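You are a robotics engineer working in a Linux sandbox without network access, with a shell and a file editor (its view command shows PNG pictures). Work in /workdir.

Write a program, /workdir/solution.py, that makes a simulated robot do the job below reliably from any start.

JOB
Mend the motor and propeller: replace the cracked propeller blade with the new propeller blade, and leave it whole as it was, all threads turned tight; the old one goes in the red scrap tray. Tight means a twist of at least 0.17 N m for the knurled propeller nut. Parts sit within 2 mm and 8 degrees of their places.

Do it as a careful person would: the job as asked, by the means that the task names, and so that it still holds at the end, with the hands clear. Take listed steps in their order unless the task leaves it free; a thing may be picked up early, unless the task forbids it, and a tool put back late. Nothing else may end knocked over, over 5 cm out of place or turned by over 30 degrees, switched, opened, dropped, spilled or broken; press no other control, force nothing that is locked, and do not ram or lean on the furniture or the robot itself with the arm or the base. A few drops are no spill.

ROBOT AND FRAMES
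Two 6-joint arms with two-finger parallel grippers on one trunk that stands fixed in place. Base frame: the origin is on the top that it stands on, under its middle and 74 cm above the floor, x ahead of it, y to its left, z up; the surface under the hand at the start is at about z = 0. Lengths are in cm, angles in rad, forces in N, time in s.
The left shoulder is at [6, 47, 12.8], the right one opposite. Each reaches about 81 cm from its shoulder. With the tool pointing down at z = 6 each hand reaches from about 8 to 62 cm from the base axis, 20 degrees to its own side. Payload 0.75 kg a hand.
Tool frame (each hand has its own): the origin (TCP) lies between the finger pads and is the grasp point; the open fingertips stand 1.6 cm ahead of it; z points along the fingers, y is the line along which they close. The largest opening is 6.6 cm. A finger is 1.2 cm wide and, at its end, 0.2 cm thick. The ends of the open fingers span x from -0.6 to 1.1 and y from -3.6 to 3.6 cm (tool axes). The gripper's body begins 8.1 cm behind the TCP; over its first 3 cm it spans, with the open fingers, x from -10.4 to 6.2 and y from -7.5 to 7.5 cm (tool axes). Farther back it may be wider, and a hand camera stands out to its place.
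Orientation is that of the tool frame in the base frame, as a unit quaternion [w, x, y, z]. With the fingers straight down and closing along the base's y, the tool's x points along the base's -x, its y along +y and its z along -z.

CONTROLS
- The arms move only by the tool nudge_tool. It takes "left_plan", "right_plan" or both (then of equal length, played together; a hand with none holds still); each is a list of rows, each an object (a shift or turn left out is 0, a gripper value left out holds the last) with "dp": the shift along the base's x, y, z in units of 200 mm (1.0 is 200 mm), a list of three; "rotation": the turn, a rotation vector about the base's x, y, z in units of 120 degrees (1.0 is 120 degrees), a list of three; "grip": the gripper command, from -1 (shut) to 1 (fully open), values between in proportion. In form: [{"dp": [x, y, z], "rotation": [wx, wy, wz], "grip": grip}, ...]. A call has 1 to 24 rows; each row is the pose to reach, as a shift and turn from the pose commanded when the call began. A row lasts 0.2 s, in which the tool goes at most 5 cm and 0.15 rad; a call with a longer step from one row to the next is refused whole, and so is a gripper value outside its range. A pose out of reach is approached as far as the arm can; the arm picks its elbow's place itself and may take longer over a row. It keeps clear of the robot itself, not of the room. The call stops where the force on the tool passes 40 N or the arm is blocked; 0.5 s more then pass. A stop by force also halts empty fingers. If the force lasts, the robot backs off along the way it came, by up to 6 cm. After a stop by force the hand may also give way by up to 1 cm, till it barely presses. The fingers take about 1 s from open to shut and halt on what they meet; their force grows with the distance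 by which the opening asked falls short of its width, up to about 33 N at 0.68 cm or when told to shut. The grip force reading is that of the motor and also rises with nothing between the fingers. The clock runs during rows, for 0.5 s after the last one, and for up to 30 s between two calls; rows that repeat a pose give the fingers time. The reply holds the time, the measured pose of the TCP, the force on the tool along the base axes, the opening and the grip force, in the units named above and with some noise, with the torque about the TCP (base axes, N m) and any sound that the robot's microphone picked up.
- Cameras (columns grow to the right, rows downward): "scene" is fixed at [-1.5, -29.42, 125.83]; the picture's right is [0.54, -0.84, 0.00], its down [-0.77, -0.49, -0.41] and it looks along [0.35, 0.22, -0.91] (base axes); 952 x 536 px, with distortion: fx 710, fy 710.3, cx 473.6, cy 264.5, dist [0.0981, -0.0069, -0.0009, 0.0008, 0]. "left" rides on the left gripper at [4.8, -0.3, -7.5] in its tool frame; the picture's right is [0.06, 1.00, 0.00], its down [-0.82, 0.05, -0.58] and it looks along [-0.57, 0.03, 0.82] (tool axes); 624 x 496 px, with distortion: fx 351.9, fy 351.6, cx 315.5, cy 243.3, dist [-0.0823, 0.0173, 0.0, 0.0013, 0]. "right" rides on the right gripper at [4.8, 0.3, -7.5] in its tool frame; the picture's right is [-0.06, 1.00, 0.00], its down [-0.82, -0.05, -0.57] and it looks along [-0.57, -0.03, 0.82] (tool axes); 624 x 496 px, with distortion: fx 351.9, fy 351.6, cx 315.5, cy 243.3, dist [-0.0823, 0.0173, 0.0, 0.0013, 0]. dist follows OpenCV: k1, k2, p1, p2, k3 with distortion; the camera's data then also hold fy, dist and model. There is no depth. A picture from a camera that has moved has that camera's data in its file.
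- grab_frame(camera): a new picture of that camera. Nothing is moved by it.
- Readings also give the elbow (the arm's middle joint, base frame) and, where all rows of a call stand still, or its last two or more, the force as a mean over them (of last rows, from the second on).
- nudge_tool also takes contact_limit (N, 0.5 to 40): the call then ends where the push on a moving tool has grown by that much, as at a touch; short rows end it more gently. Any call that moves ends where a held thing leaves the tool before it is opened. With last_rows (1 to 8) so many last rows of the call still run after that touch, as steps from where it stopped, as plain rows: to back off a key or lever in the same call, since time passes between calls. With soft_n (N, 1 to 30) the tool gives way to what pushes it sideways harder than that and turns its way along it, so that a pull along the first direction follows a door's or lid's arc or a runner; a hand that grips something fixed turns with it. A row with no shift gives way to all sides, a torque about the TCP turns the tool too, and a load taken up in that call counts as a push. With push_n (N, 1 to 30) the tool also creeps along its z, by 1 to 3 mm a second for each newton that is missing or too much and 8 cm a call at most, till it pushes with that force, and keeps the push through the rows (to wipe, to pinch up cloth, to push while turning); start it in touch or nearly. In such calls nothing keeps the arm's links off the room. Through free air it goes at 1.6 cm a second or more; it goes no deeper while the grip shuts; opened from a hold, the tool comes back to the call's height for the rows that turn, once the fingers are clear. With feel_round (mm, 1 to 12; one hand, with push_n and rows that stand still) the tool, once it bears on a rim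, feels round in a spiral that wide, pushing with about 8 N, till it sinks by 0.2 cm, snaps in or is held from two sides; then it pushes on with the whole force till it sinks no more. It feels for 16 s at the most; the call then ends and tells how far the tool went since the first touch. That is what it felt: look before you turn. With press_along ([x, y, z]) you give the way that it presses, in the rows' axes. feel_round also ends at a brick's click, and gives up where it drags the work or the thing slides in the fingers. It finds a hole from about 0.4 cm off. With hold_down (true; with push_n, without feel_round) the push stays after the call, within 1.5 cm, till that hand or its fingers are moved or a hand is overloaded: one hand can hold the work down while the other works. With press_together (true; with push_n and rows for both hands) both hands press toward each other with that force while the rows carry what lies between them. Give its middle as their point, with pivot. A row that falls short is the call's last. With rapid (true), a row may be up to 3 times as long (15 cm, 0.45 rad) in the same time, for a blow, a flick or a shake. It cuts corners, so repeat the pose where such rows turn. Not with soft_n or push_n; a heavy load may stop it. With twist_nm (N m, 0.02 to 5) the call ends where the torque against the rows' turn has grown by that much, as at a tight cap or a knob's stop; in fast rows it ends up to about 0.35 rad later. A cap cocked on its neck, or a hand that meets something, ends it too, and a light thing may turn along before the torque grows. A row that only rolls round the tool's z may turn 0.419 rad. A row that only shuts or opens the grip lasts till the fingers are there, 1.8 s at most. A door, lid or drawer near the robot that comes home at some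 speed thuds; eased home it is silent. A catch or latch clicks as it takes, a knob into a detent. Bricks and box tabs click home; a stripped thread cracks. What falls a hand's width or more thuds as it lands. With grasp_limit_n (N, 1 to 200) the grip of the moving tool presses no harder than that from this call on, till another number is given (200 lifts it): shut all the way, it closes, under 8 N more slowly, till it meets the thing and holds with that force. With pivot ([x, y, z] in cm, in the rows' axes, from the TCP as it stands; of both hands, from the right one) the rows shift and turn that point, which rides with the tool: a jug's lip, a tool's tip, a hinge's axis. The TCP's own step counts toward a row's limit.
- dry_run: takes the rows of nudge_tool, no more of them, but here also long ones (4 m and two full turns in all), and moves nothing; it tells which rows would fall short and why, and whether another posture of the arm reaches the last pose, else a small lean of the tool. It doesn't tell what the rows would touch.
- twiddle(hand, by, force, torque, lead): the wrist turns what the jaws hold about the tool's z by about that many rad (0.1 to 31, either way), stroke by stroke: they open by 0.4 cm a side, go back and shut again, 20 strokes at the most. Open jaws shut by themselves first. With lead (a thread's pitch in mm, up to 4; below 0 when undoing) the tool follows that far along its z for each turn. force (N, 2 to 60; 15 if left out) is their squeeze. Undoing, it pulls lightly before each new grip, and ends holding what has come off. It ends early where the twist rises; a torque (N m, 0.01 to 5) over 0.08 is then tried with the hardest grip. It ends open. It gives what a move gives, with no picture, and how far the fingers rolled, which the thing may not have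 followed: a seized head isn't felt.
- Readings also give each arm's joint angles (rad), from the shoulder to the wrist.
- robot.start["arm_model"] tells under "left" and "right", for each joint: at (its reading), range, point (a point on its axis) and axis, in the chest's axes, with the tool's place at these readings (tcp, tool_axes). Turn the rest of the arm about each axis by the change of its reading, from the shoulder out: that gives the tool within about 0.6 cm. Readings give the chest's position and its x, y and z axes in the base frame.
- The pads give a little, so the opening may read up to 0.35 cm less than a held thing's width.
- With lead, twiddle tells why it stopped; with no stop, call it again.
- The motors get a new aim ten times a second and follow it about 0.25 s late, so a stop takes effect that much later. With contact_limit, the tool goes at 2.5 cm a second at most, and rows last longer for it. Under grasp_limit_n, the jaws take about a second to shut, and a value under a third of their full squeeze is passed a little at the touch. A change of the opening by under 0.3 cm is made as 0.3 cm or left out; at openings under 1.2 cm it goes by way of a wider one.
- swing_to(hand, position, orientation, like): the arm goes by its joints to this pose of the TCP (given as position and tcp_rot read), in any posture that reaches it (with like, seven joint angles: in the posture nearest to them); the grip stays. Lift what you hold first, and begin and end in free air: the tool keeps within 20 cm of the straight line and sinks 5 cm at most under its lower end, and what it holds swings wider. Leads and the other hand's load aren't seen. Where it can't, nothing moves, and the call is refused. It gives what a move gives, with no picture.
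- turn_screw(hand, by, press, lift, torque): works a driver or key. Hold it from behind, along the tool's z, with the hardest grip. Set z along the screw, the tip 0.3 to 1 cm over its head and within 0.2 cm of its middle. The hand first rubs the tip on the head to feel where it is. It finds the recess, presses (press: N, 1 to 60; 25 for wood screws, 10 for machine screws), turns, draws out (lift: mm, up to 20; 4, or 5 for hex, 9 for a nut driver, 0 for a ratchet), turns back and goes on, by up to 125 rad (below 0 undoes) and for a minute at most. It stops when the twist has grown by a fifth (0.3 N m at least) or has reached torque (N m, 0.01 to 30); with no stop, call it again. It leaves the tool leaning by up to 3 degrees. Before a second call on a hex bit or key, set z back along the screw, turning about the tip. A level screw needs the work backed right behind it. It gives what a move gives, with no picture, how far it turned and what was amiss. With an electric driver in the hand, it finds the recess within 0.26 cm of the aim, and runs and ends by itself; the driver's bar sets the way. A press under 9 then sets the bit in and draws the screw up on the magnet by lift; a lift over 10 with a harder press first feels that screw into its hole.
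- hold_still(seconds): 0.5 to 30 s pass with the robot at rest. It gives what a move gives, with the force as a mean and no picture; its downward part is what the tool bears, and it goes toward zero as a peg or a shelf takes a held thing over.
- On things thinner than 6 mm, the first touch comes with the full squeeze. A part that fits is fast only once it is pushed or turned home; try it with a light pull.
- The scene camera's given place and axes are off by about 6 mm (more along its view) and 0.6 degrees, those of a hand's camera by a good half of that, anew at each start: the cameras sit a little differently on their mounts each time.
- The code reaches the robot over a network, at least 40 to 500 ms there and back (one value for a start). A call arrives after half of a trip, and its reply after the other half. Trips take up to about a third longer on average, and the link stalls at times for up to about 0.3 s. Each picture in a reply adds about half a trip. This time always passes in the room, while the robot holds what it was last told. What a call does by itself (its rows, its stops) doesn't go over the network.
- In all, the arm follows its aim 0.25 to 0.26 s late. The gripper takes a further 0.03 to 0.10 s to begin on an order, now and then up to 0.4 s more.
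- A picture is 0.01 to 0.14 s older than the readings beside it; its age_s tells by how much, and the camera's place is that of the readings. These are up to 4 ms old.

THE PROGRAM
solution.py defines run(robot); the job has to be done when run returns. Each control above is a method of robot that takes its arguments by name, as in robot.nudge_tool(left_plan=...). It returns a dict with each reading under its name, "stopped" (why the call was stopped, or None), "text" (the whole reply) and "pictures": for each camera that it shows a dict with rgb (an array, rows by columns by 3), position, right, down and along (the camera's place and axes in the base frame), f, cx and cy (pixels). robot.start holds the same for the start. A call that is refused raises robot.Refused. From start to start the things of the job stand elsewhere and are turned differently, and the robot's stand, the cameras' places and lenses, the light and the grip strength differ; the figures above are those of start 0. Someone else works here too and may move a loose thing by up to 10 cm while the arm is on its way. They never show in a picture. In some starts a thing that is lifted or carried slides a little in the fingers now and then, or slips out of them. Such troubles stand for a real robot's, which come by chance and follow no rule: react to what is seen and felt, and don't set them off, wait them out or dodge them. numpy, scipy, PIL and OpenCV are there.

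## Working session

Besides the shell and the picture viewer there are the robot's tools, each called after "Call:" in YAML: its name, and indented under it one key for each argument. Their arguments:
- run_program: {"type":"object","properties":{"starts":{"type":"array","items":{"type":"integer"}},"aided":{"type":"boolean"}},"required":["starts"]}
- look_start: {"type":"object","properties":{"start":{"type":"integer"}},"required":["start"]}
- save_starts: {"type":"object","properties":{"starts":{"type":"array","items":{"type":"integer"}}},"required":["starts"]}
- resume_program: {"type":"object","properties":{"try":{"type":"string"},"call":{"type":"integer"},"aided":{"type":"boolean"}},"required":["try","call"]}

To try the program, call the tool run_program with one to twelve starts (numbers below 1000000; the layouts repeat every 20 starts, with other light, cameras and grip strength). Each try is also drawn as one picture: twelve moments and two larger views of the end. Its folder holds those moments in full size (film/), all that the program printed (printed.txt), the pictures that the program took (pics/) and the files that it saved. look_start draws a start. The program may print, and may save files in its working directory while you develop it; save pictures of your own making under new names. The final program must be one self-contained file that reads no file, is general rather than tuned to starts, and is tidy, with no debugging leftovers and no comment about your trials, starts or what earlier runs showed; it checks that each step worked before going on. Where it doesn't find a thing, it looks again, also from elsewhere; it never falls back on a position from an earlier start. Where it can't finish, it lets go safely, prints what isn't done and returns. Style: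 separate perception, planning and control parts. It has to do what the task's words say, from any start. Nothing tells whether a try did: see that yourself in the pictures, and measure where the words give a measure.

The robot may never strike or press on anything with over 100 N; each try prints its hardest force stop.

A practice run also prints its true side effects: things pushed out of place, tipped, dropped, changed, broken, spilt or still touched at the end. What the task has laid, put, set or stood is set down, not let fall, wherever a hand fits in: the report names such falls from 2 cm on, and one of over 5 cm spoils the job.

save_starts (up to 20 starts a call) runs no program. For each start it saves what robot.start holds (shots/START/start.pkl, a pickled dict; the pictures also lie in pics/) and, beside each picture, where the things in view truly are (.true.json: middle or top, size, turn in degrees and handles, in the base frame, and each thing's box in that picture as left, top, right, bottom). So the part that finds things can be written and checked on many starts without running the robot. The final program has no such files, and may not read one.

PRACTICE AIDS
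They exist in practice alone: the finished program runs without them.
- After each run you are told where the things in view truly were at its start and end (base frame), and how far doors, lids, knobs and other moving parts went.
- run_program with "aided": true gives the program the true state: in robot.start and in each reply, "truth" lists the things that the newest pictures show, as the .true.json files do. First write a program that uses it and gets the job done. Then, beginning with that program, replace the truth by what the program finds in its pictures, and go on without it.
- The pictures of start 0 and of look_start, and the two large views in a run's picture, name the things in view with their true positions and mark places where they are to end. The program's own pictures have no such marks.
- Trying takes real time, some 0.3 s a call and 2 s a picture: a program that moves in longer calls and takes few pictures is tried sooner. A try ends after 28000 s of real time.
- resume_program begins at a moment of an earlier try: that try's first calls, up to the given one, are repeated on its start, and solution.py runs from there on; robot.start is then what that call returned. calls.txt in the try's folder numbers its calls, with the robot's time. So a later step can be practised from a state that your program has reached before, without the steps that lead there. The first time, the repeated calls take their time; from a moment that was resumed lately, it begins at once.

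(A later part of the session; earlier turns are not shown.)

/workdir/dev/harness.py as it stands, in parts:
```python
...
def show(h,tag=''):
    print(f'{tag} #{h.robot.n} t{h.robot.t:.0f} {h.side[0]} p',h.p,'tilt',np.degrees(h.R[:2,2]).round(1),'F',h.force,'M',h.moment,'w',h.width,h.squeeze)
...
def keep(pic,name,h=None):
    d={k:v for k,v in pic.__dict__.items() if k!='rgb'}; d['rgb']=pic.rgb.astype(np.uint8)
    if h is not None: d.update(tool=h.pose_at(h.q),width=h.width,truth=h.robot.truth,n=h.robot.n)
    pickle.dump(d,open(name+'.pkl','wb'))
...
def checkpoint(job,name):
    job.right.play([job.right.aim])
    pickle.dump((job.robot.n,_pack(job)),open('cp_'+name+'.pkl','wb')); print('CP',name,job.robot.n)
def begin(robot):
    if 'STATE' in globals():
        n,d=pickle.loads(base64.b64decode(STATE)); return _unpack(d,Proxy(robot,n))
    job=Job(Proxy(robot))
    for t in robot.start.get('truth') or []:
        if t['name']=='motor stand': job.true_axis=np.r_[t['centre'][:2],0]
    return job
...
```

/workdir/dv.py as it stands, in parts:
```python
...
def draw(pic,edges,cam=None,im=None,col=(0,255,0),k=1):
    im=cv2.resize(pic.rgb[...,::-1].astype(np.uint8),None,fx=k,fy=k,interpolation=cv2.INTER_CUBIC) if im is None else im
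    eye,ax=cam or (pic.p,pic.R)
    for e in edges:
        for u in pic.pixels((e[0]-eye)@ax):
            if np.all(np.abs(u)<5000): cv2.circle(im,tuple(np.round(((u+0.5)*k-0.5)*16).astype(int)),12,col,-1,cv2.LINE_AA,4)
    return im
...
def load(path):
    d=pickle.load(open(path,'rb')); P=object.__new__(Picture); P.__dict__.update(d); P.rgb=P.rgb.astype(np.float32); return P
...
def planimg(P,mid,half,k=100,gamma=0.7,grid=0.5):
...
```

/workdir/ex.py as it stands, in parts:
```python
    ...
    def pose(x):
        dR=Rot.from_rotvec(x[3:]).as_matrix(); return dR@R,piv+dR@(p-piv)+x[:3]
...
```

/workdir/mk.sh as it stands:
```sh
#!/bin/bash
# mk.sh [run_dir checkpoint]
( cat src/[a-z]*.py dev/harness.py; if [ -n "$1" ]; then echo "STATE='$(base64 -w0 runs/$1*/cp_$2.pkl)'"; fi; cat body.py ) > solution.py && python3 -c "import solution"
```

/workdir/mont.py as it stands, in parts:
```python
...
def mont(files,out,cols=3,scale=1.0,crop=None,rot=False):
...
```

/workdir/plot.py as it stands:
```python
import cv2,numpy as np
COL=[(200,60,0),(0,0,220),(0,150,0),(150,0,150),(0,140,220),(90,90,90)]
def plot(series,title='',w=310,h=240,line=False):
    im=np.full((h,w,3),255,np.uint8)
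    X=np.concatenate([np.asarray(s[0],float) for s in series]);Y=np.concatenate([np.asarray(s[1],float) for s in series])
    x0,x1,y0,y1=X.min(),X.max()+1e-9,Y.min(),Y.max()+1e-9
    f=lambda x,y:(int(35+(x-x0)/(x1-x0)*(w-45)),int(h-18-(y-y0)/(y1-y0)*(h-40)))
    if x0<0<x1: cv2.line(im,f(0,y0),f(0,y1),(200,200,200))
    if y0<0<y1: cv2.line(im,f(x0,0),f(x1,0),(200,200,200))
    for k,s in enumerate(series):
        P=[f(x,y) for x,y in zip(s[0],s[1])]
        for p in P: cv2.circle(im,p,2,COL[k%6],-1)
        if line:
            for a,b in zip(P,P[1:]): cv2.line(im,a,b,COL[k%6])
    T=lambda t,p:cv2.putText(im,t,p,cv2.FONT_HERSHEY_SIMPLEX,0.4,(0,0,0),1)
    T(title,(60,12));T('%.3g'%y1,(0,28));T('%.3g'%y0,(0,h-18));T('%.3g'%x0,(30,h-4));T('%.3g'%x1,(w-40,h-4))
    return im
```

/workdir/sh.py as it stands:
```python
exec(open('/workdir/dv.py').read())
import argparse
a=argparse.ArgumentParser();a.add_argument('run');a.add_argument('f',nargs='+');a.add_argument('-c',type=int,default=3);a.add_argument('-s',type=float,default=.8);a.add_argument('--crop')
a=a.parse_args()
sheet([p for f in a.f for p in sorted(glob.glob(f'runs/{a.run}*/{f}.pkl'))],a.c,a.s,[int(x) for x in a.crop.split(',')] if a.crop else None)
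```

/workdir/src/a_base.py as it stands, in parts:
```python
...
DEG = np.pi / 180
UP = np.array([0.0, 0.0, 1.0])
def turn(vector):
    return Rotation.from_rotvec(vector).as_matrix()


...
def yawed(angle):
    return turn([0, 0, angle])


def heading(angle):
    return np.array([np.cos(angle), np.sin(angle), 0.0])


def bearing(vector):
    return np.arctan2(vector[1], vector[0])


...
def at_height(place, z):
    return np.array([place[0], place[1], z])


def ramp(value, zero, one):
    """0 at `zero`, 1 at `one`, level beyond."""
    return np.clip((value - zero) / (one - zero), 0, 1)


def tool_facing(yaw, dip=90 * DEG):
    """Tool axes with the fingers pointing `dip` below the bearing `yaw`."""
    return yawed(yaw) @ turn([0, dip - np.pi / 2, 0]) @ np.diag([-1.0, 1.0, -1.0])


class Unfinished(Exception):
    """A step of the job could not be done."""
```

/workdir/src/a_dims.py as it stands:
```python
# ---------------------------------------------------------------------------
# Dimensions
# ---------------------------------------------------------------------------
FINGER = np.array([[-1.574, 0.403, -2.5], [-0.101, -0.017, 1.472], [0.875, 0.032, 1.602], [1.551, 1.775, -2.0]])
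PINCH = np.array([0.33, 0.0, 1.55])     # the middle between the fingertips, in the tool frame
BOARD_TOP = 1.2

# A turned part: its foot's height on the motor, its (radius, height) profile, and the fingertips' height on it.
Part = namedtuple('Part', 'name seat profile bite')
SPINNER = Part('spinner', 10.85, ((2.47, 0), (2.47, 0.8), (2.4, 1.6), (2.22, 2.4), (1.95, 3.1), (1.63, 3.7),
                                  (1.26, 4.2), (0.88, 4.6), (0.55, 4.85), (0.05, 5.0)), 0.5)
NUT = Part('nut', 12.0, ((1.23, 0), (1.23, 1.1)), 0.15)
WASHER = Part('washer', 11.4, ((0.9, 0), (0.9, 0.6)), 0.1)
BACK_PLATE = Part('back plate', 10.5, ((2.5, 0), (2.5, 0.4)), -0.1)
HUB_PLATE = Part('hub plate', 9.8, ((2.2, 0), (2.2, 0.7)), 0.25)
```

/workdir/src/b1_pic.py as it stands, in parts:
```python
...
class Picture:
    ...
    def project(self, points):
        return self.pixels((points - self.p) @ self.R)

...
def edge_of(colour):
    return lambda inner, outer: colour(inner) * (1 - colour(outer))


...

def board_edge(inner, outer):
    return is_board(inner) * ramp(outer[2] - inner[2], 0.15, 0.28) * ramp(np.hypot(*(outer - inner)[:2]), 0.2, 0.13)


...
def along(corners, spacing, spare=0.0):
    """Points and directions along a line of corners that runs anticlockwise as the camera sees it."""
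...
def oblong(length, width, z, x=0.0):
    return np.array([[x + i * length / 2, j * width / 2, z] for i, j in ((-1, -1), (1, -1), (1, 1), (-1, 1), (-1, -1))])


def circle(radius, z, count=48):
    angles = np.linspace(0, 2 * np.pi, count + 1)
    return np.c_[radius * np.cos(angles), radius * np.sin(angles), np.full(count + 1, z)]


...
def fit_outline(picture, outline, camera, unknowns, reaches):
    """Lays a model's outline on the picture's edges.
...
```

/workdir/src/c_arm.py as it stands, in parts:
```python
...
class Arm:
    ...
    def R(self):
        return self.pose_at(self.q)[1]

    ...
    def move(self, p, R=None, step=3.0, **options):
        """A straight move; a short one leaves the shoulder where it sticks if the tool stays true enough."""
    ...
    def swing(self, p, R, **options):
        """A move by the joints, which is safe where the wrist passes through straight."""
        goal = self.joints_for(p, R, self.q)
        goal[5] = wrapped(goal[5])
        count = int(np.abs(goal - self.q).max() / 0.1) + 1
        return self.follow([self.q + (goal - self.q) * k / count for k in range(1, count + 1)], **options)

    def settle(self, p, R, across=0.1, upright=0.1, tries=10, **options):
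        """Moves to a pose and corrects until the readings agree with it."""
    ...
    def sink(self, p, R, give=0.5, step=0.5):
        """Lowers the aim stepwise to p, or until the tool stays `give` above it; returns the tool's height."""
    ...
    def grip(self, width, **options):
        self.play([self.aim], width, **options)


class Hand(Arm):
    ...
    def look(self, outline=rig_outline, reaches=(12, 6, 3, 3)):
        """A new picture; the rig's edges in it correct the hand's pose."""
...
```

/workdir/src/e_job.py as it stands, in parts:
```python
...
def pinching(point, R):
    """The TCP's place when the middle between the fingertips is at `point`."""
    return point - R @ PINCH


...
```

View /workdir/tmp/m.png

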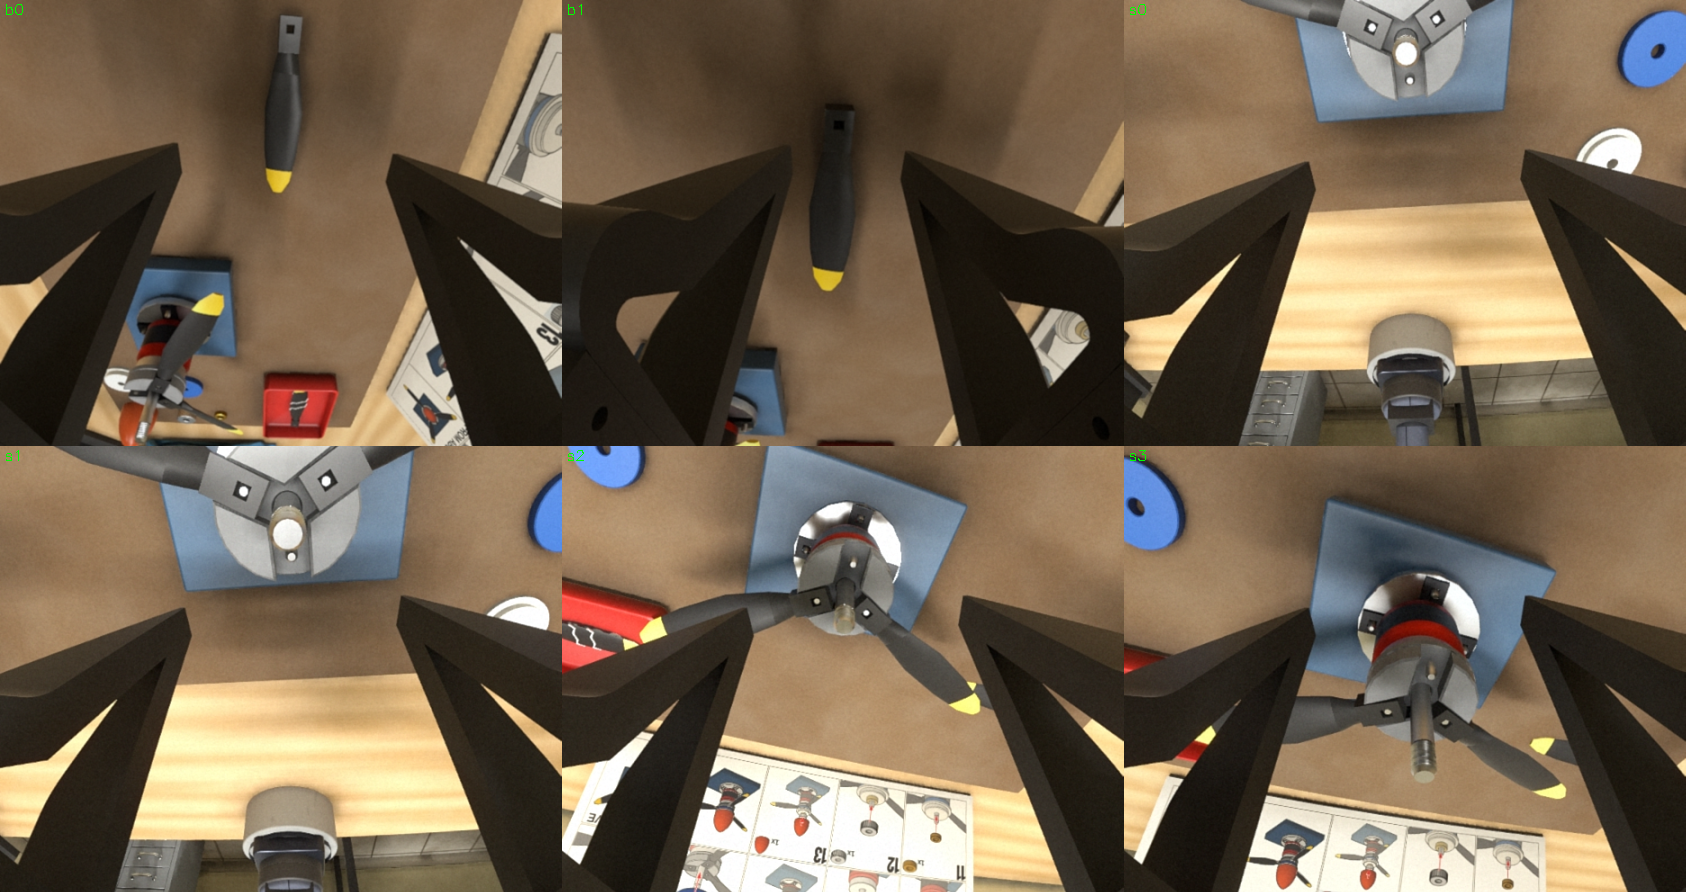

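```bash
cd /workdir; python3 - <<'E'
exec(open('dv.py').read())
ims=[]
for n in ('s0','s1'):
    P=load(glob.glob(f'runs/026*/{n}.pkl')[0]); print(P.p, P.tool[0])
    ims.append(planimg(P,[0,0,9.8],3,k=130))
mont(ims,'tmp/m.png',2)
E
ls runs/019*/ | tr '\n' ' '; python3 sh.py 019 nut_hover nut_grip nut_up washer_hover washer_grip washer_up white_hover white_grip white_up blue_hover blue_grip blue_up -c 3 -s 0.9; cp tmp/m.png tmp/m2.png;  python3 - <<'E'
exec(open('/workdir/dv.py').read())
ims=[]
for n in ('s0','s1'):
    P=load(glob.glob(f'runs/026*/{n}.pkl')[0])
    ims.append(planimg(P,[0,0,9.8],3,k=130))
mont(ims,'tmp/m.png',2)
E
```

```text
[ 1.15 -0.23 23.05] [-3.63 -0.2  15.63]
[ 1.38 -0.17 19.88] [-3.37 -0.08 12.44]
blue_at.pkl blue_grip.pkl blue_hover.pkl blue_low.pkl blue_p4.pkl blue_p8.pkl blue_up.pkl calls.txt cp_hub.pkl film film.png hub_b.pkl hub_w.pkl nut_low.pkl nut_p4.pkl nut_p8.pkl nut_up.pkl pics printed.txt solution.py washer_at.pkl washer_grip.pkl washer_hover.pkl washer_low.pkl washer_p4.pkl washer_p8.pkl washer_up.pkl white_at.pkl white_grip.pkl white_hover.pkl white_low.pkl white_p4.pkl white_p8.pkl white_up.pkl 
```

View /workdir/tmp/m.png

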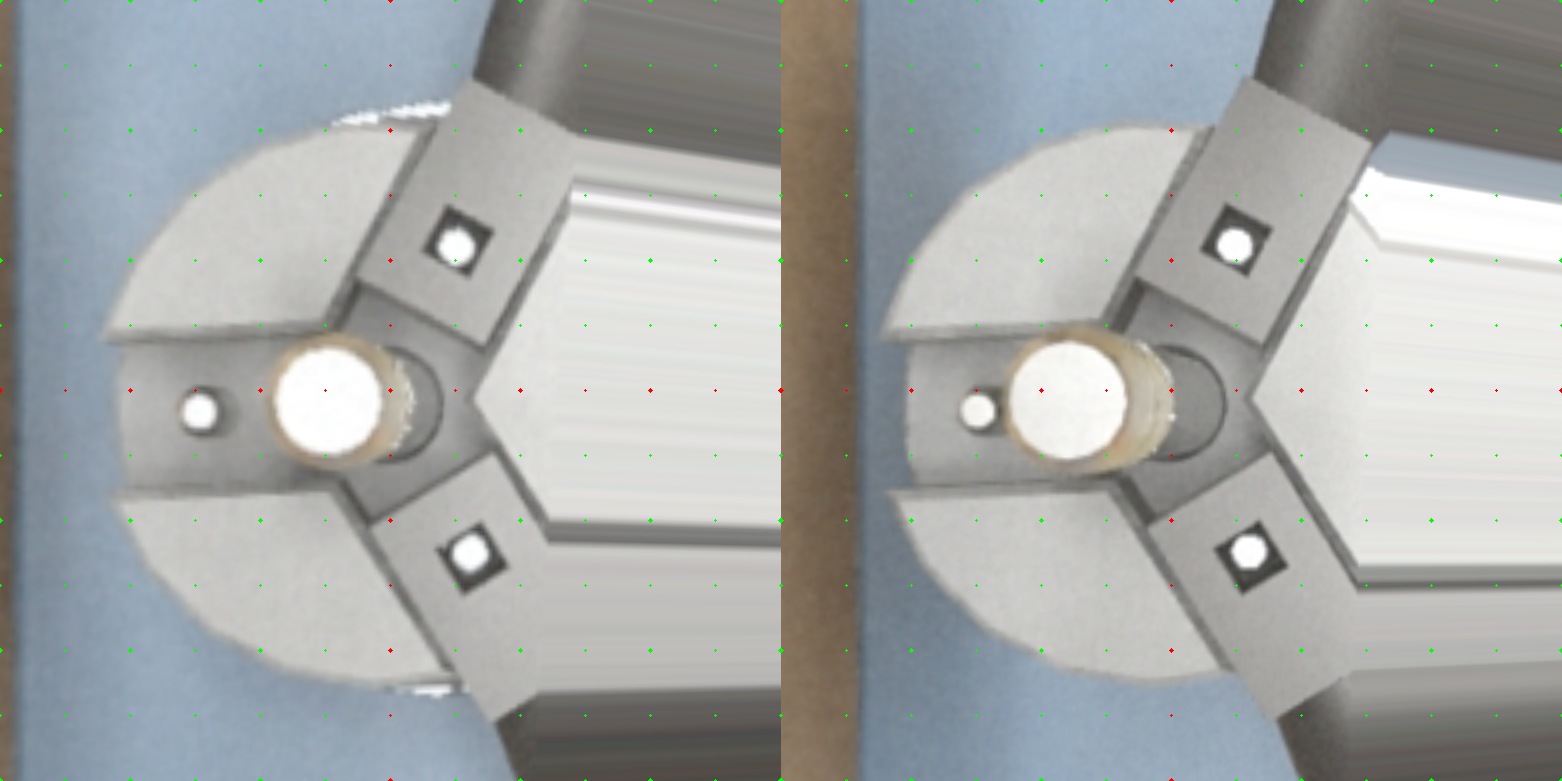

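View /workdir/tmp/m2.png

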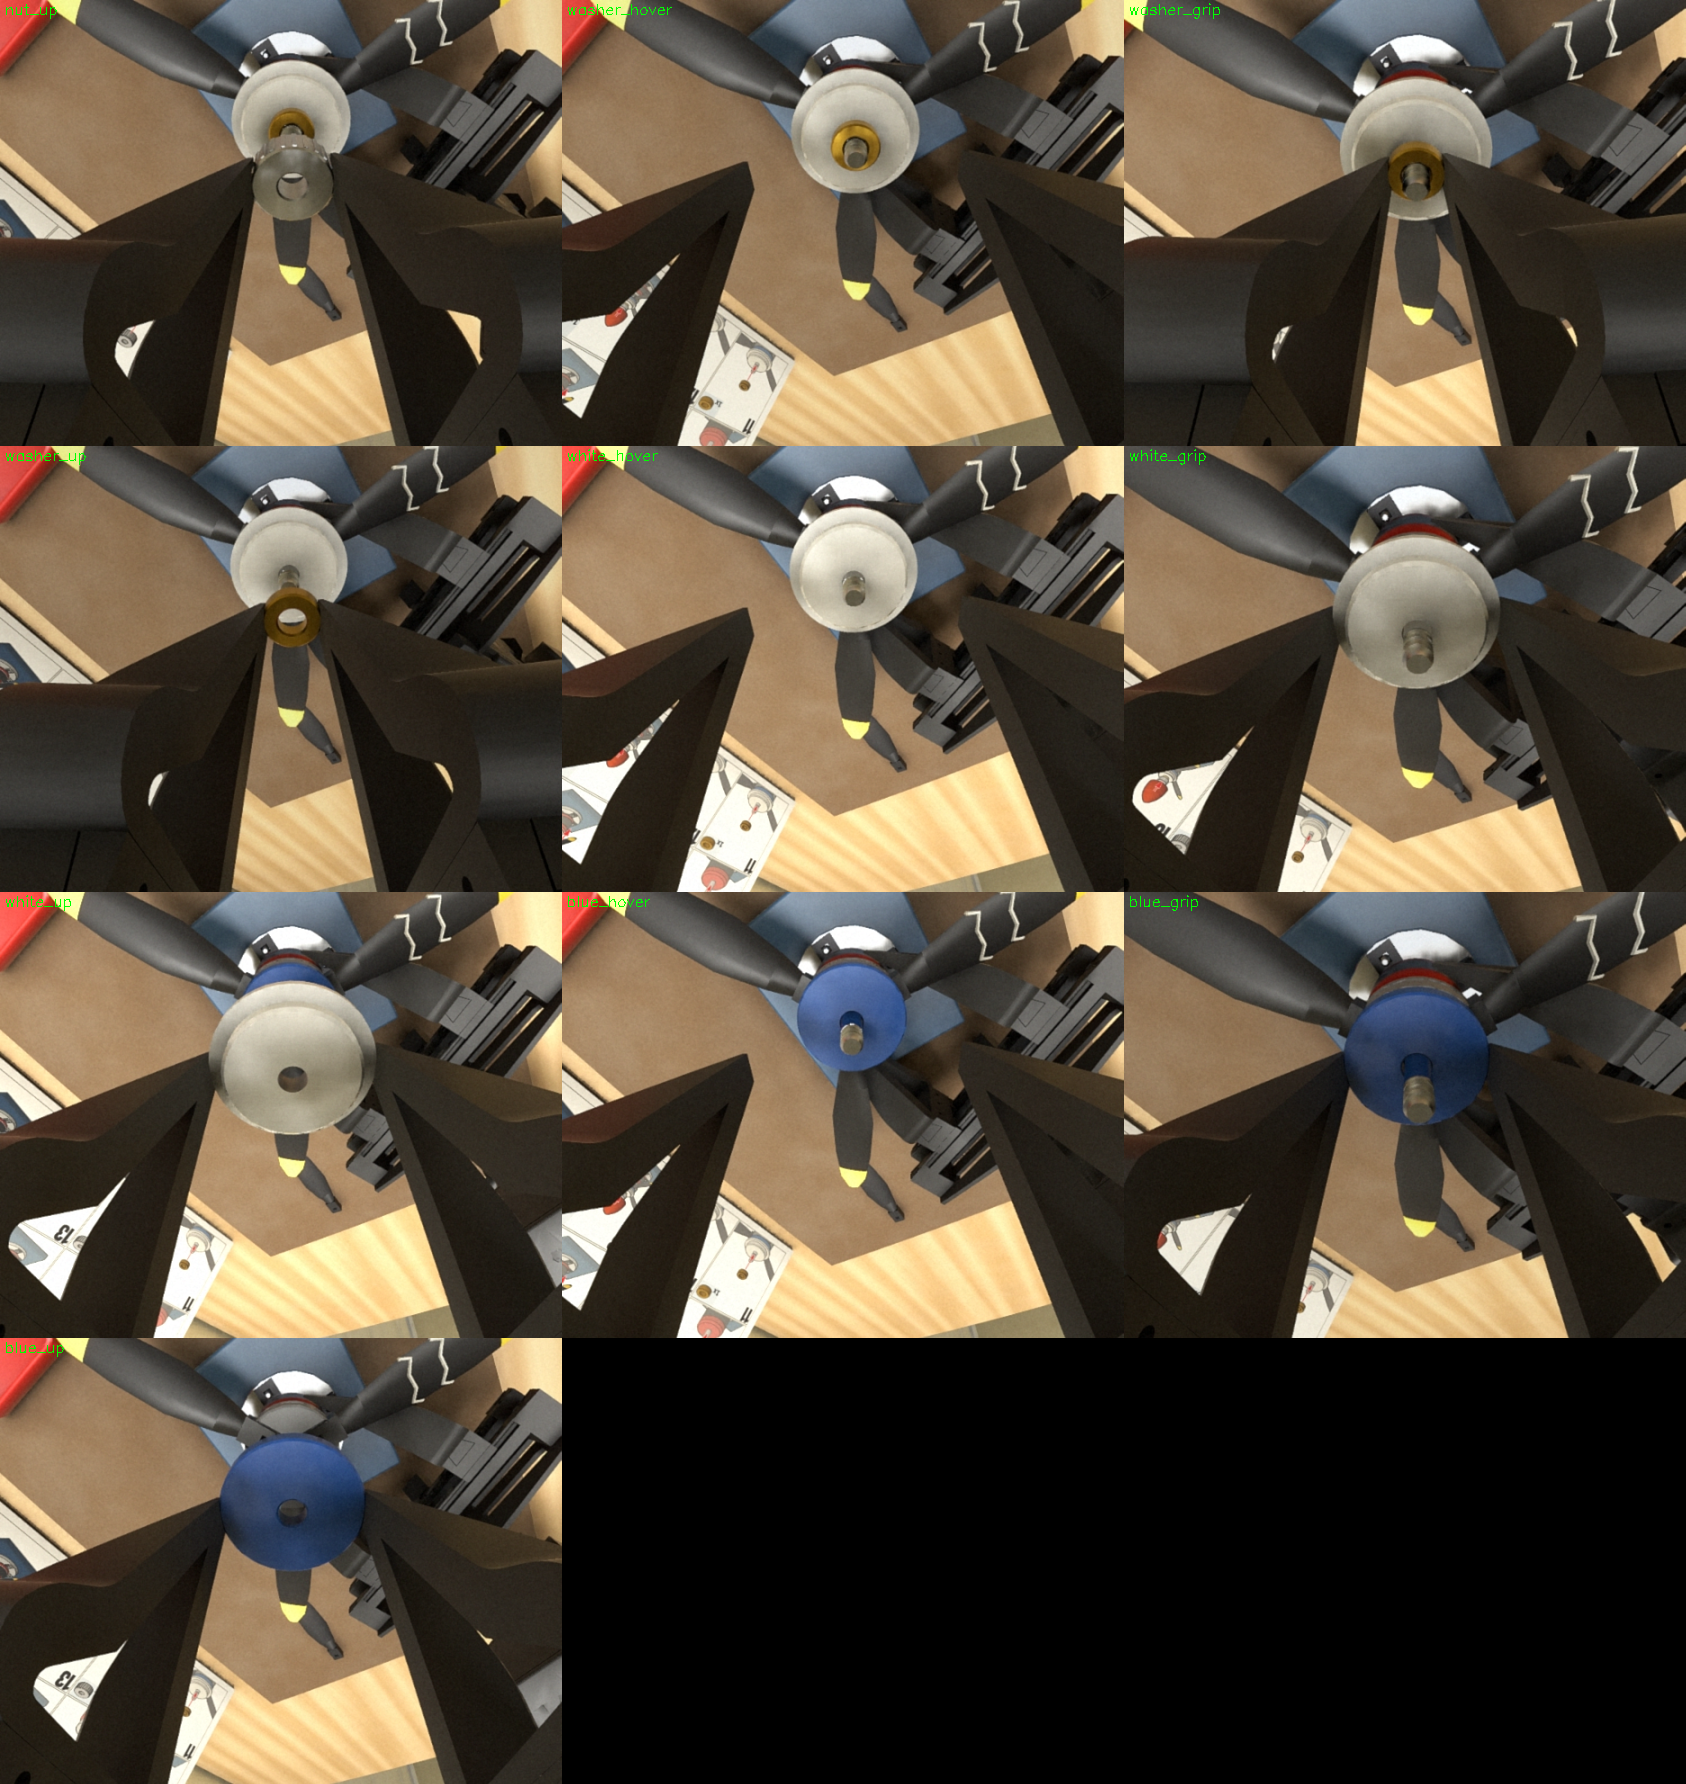

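```bash
cd /workdir; cat > body.py <<'E'
def nearest_blade(job,near):
    T=job.robot.truth; st=job.true_axis
    c=[(np.array(t['centre'])-st,t['yaw']*DEG,t['tilt'],t['foot_top_z']) for t in T if t['name']=='propeller blade']
    return min(c,key=lambda b:np.linalg.norm(b[0][:2]-near[:2]))
def run(robot):
    job=begin(robot); L,R=job.left,job.right
    L.look()
    c,yaw,_,_=nearest_blade(job,np.array([8.5,17.9,0])); print(c,yaw/DEG)
    N=tool_facing(yaw,92*DEG); root=at_height(c-4.45*heading(yaw),1.55)
    L.settle(pinching(root+1.5*UP,N),N,across=0.15,upright=0.3,width=2.8); keep(L.look(),'f0',L)
    print(L.settle(pinching(root,N),N)); keep(L.look(),'f1',L); show(L,'at')
    L.grip(0); show(L,'grip'); keep(L.look(),'f2',L)
    L.move(pinching(root+3*UP,N),N); keep(L.look(),'f3',L); print(nearest_blade(job,c))
    L.move(pinching(at_height(root,16),N),N)
    H=tool_facing(-90*DEG,92*DEG); spot=np.array([-9.5,5.5,1.55])
    L.move(pinching(np.array([-9.5,20,16]),H),H)
    L.move(pinching(at_height(spot,14),H),H); keep(L.look(),'f4',L)
    L.settle(pinching(spot+1.2*UP,H),H,across=0.2,upright=0.3); keep(L.look(),'f5',L)
    L.sink(pinching(spot-1.5*UP,H),H,give=0.4,step=0.3); show(L,'sunk'); keep(L.look(),'f6',L)
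    L.grip(2.8); L.move(pinching(at_height(spot,14),H),H); keep(L.look(),'f7',L)
    L.move(np.array([-2,26,20]),H,width=6.6)
    c,yaw,tilt,z=nearest_blade(job,spot); print(c,yaw/DEG,tilt,z)
    G=tool_facing(yaw,104*DEG); root=at_height(c-4.2*heading(yaw),1.65)
    R.swing(pinching(at_height(root,16),G),G); keep(R.look(reaches=(25,12,6,3,3)),'h0',R); show(R,'h0'); print(R.q/DEG)
    R.move(pinching(at_height(root,5),G),G,width=2.8); keep(R.look(),'h1',R)
    print(R.settle(pinching(root+0.8*UP,G),G)); keep(R.look(),'h2',R)
    print(R.settle(pinching(root,G),G,upright=0.06)); keep(R.look(),'h3',R); show(R,'at')
    R.grip(0); show(R,'grip'); keep(R.look(),'h4',R)
    R.move(pinching(root+3*UP,G),G); keep(R.look(),'h5',R); print(nearest_blade(job,c))
    R.move(pinching(at_height(root,16),G),G)
    I=tool_facing(183.5*DEG,102*DEG)
    R.swing(pinching(np.array([-7,0,16]),I),I); keep(R.look(),'i0',R)
    R.move(pinching(np.array([-4.5,-0.3,12]),I),I); keep(R.look(),'i1',R); print(nearest_blade(job,np.array([-8,0,0])))
    checkpoint(job,'held')
E
./mk.sh 026 fetch
```

```text
(no output)
```

Call:
resume_program:
  try: "026_start0"
  call: 352
  aided: true

```text
start 0: the program ran to its end; ended at 439 s after 61 calls; force stops 0; side effects: prop blade is still touched; picture: runs/027_start0/film.png
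truly, at the start (base frame, cm): black cross mount middle [33.0, -1.5, 4.8], turned -90.0 degrees; red motor bell middle [33.0, -1.5, 8.8], turned -90.0 degrees; silver drive collar middle [33.0, -1.5, 8.2], turned -90.0 degrees; grey propeller hub middle [33.0, -1.5, 9.2], turned 180.0 degrees; propeller blade middle [41.5, 16.4, 1.5], turned -90.0 degrees; propeller blade middle [36.1, -6.8, 9.3], turned -60.0 degrees; propeller blade middle [36.1, 3.8, 9.3], turned 60.0 degrees; blue hub plate middle [33.0, -1.5, 10.1], turned -90.0 degrees; white spinner back plate middle [33.0, -1.5, 10.9], turned -90.0 degrees; orange spinner middle [33.0, -1.5, 13.3], turned -90.0 degrees; cracked propeller blade middle [26.9, -1.5, 9.3], turned -180.0 degrees; red scrap tray top [45.5, -20.5, 1.6], turned 90.0 degrees; motor stand middle [33.0, -1.5, 3.0], turned -90.0 degrees; red scrap tray middle [45.5, -20.5, 2.3], turned -90.0 degrees; motor building board middle [37.0, -1.5, 0.6], turned -90.0 degrees; blue club t-shirt middle [30.0, -48.2, 5.3], its own corners (two of the hem, then the upper outer ends) [[42.1, -46.1, 5.5], [41.7, -52.6, 5.0], [33.0, -55.3, 5.1], [33.5, -41.0, 5.3]], the middle of its top edge [42.6, -48.2, 4.9], 27% lying open
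truly, at the end (base frame, cm): black cross mount middle [33.0, -1.6, 4.8], turned -90.0 degrees; red motor bell middle [33.0, -1.7, 8.8], turned -92.0 degrees; grey propeller hub middle [32.9, -1.7, 9.2], turned -177.0 degrees; propeller blade middle [24.3, -2.2, 11.7], turned -177.0 degrees; propeller blade middle [36.1, -6.9, 9.0], turned -59.0 degrees; propeller blade middle [35.8, 3.7, 9.0], turned 62.0 degrees; blue hub plate middle [31.1, -17.3, 1.6], turned -150.0 degrees; white spinner back plate middle [23.5, -16.3, 1.7], turned -152.0 degrees; brass washer middle [34.9, -25.3, 1.5], turned -154.0 degrees; knurled propeller nut middle [30.2, -25.5, 1.8], turned -79.0 degrees; orange spinner middle [23.4, -25.6, 3.7], turned -150.0 degrees; cracked propeller blade middle [45.3, -20.6, 1.9], turned 89.0 degrees; red scrap tray top [45.1, -20.6, 1.6], turned 90.0 degrees; motor stand middle [33.0, -1.6, 3.0], turned -90.0 degrees; motor building board middle [37.0, -1.6, 0.6], turned -90.0 degrees; red scrap tray middle [45.1, -20.6, 2.3], turned -90.0 degrees
[ 8.6 17.8  1.5] -92.0
True
at #366 t385 l p [ 8.68 21.87  3.12] tilt [-0.5  2.4] F [-2.1  1.2  0.4] M [0.13 0.07 0.  ] w 2.77 0.0
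grip #367 t386 l p [ 8.68 21.83  3.14] tilt [-0.5  2.2] F [ 0.9 -0.9 -0.4] M [ 0.11  0.12 -0.01] w 1.03 33.7
(array([ 8.8, 17.7,  4.3]), -1.6057029118347832, 2, [3.8, 4.8])
sunk #382 t401 l p [-9.51  5.02  3.15] tilt [0.  1.6] F [-0.6 -1.8  9.7] M [ 0.43  0.16 -0.06] w 1.03 33.0
[-9.5  0.8  1.5] -90.0 5 [0.8, 2.2]
h0 #389 t411 r p [-9.62  4.07 17.16] tilt [-0.2 13.5] F [-2.1 -7.8 -1.8] M [-0.07  0.    0.01] w 6.6 0.0
[ 66.93  24.21  67.19   9.28  76.54 154.7 ]
True
True
at #402 t422 r p [-9.52  4.21  3.  ] tilt [-0.1 13.4] F [-0.2  0.2 -1.3] M [-0.06  0.06  0.03] w 2.81 0.0
grip #403 t423 r p [-9.5   4.24  3.05] tilt [-0.2 13.5] F [-1.7 -1.8  0.2] M [ 0.08 -0.1   0.02] w 1.03 33.0
(array([-9.5,  0.7,  4.6]), -1.5707963267948966, 1, [4.1, 5.0])
(array([-8.6, -0.6, 11.8]), -3.0892327760299634, 1, [11.3, 12.3])
CP held 413
```

```bash
cd /workdir; python3 sh.py 027 f1 f3 f6 h0 h1 h3 h5 i0 i1 -c 3 -s 0.9
```

```text
(no output)
```

View /workdir/tmp/m.png

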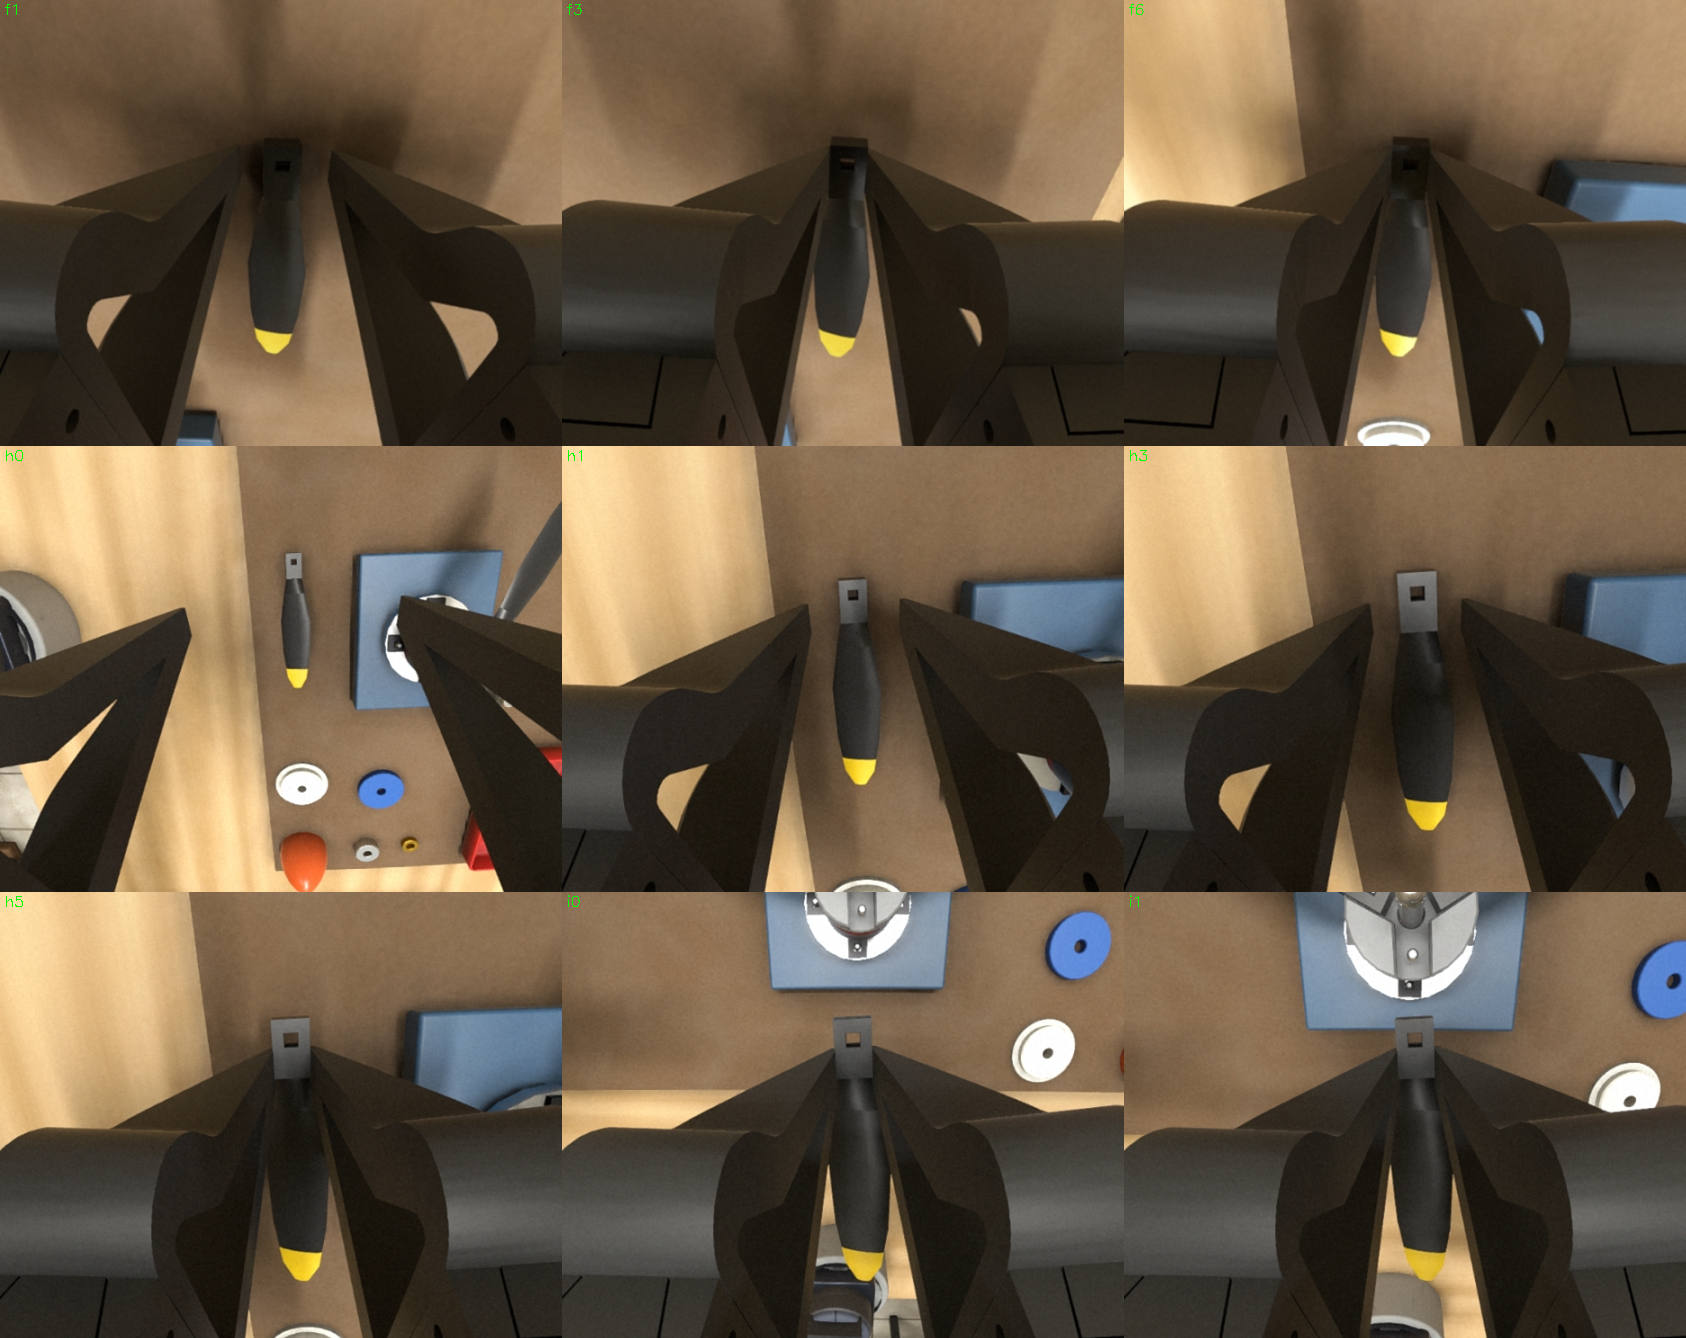

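```bash
cd /workdir; cat > src/b3_things.py <<'E'
# ---------------------------------------------------------------------------
# Perception: the parts
# ---------------------------------------------------------------------------
def fit_pose(picture, outline, pose, leeway, reaches=(10, 6, 3, 3)):
    """A thing's pose from its outline, starting from `pose`; leeway is in cm and degrees, in the thing's axes."""
    leeway = np.array(leeway) * np.repeat([1, DEG], 3)
    moved = lambda x: pose @ Pose(leeway[:3] * x[:3], turn(leeway[3:] * x[3:]))
    x, _, agreeing = fit_outline(picture, outline, lambda x: moved(x).inverse() @ Pose(picture.p, picture.R), 6, reaches)
    return moved(x), agreeing


def blade_outline(eye):
    """Root block, hole, foil and yellow tip; the origin is the hole's upper end, x points to the tip."""
    side = np.array([[x, -y, -0.4] for x, y in BLADE_SHAPE])
    shape = np.vstack([side, side[::-1] * [1, -1, 1]])
    tip = shape[shape[:, 0] >= BLADE_SHAPE[-3][0]]
    points, directions = along(shape, 0.25)
    foil = (points[:, 0] > 2) & (points[:, 0] < tip[0, 0] - 0.2)
    return [(*along(oblong(1.75, 1.1, 0, 0.275), 0.1, 0.15), any_edge), (*along(oblong(0.42, 0.42, 0), 0.05, 0.1), any_edge),
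            (points[foil], directions[foil], darker_edge), (*along(np.vstack([tip, tip[:1]]), 0.15, 0.1), edge_of(is_yellow))]


def hub_outline(eye):
    """Rim, slot walls and the free pin; the origin lies on the axis at the hub's top, x runs along the empty slot."""
    rim = circle(2.2, 0, 180)
    edges = [along(rim[10:51], 0.15), along(rim[130:171], 0.15)]
    edges += [along([[0.37, 0.64, 0], [2.1, 0.64, 0]], 0.1, 0.15), along([[2.1, -0.64, 0], [0.37, -0.64, 0]], 0.1, 0.15)]
    holes = [along((oblong(0.42, 0.42, 0, PIN)) @ yawed(k * 120 * DEG).T, 0.06, 0.1) for k in (1, -1)]
    return ([(*edge, any_edge) for edge in edges] + [(*edge, darker_edge) for edge in holes]
            + [(*along(circle(0.135, 0) + [PIN, 0, 0], 0.04), lighter_edge)])
E
python3 - <<'E'
import re
s=open('/workdir/src/a_base.py').read()
s=s.replace('''class Unfinished(''','''class Pose(namedtuple('Pose', 'p R')):
    """A place and axes."""

    def __matmul__(self, other):
        return Pose(self.p + self.R @ other.p, self.R @ other.R)

    def inverse(self):
        return Pose(-self.R.T @ self.p, self.R.T)

    def shifted(self, shift):
        return Pose(self.p + shift, self.R)

    @property
    def yaw(self):
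        return bearing(self.R[:, 0])


class Unfinished(''')
open('/workdir/src/a_base.py','w').write(s)
s=open('/workdir/src/a_dims.py').read()
s=s.replace("BOARD_TOP = 1.2\n","""BOARD_TOP = 1.2
HUB_TOP = 9.8
PIN = 1.37                              # a blade pin's distance from the axis
BLADE_SHAPE = ((1.2, 0.55), (2.3, 0.73), (4.5, 1.09), (6.9, 1.0), (8.35, 0.87), (9.1, 0.78), (10.1, 0.3))
""")
open('/workdir/src/a_dims.py','w').write(s)
s=open('/workdir/src/b1_pic.py').read()
s=s.replace('''def board_edge(''','''def darker_edge(inner, outer):
    return ramp(outer[2] - inner[2], 0.05, 0.3)


def lighter_edge(inner, outer):
    return darker_edge(outer, inner)


def board_edge(''')
open('/workdir/src/b1_pic.py','w').write(s)
E
cat >> dv.py <<'E'
def L(run,name): return load(glob.glob(f'runs/{run}*/{name}.pkl')[0])
def drawp(P,outline,pose,im=None,col=(0,255,0),k=2):
    cam=pose.inverse()@Pose(P.p,P.R); return draw(P,outline(cam.p),cam,im,col,k)
def cropat(P,im,pt,h,k=2):
    u=((P.project(np.array(pt,float))+.5)*k).astype(int); im=np.pad(im,((h,h),(h,h),(0,0))); u=np.clip(u,0,np.array(im.shape[1::-1])-2*h); return np.ascontiguousarray(im[u[1]:u[1]+2*h,u[0]:u[0]+2*h])
def ypr(R): return Rotation.from_matrix(R).as_euler('ZYX',degrees=True)
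E
cat > an13.py <<'E'
exec(open('dv.py').read())
ims=[]
for n in ('h0','h1','h2','h3'):
    P=L('027',n); g=Pose(np.array([-9.5,0.8+4.78,2.0]),yawed(-90*DEG)@turn([0,2.4*DEG,0]))
    q,a=fit_pose(P,blade_outline,g,(0.3,0.3,0.05,3,0.5,3)); print(n,q.p,ypr(q.R),a)
    ims.append(cropat(P,drawp(P,blade_outline,q,k=3),q.p+q.R[:,0]*3,400,3))
T=Pose(*P.tool); inh=T.inverse()@q; print(inh.p,ypr(tool_facing(0).T@inh.R.T))
for n in ('h4','h5','i0','i1'):
    P=L('027',n); T=Pose(*P.tool)
    q,a=fit_pose(P,blade_outline,T@inh,(0.2,0.2,0.1,3,3,3)); h=T.inverse()@q; print(n,q.p,ypr(q.R),a,h.p,ypr(h.R.T@tool_facing(0).T))
ims.append(cropat(P,drawp(P,blade_outline,q,k=3),q.p+q.R[:,0]*3,400,3))
for r,n in (('026','s0'),('026','s1'),('027','i1')):
    P=L(r,n); q,a=fit_pose(P,hub_outline,Pose(np.array([0,0,9.8]),yawed(np.pi)),(0.2,0.2,0.05,0.5,0.5,5)); print(n,q.p,ypr(q.R),a,q.p+q.R[:,0]*PIN)
    if n=='s1': ims.append(cropat(P,drawp(P,hub_outline,q,k=5),q.p,400,5))
mont(ims,'tmp/m.png',3)
E
python3 an13.py
```

```text
h0 [-9.44  5.63  2.03] [-90.73   1.86  -1.98] [1.   1.   0.44 0.34]
h1 [-9.45  5.66  2.08] [-90.28   1.07  -1.29] [1.   1.   0.28 0.72]
h2 [-9.44  5.69  2.11] [-90.23   1.06  -0.65] [0.98 1.   0.14 0.66]
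h3 [-9.44  5.68  2.11] [-90.28   1.29  -0.24] [1.   1.   0.16 0.69]
[1.23 0.08 1.21] [-0.15 12.24 -0.06]
h4 [-9.52  5.7   2.15] [-89.98  -0.06   0.64] [0.96 1.   0.46 0.66] [1.21 0.   1.22] [-0.21 13.65 -0.92]
h5 [-9.49  5.59  5.12] [-90.13   0.32   0.63] [1.   1.   0.64 0.56] [1.21 0.   1.23] [-0.23 13.72 -0.7 ]
i0 [-5.98  0.18 16.98] [-176.82   -1.54    0.14] [0.82 0.06 0.62 0.59] [1.29 0.   1.24] [-0.22 13.99 -0.69]
i1 [-3.79 -0.25 12.33] [-176.36   -1.77    0.98] [0.71 0.72 0.78 0.56] [ 1.23 -0.    1.21] [-0.28 13.49 -0.86]
s0 [-0.04 -0.1   9.77] [-177.34    0.08   -0.02] [0.6  0.7  1.   1.   0.42 0.25 0.33] [-1.4  -0.17  9.77]
s1 [-0.1  -0.11  9.76] [-178.02    0.16    0.01] [0.2  0.6  1.   0.87 0.58 0.08 0.57] [-1.47 -0.16  9.75]
i1 [ 0.01 -0.1   9.81] [-177.11   -0.05   -0.04] [0.6 0.6 1.  1.  0.  0.  1. ] [-1.36 -0.17  9.81]
```

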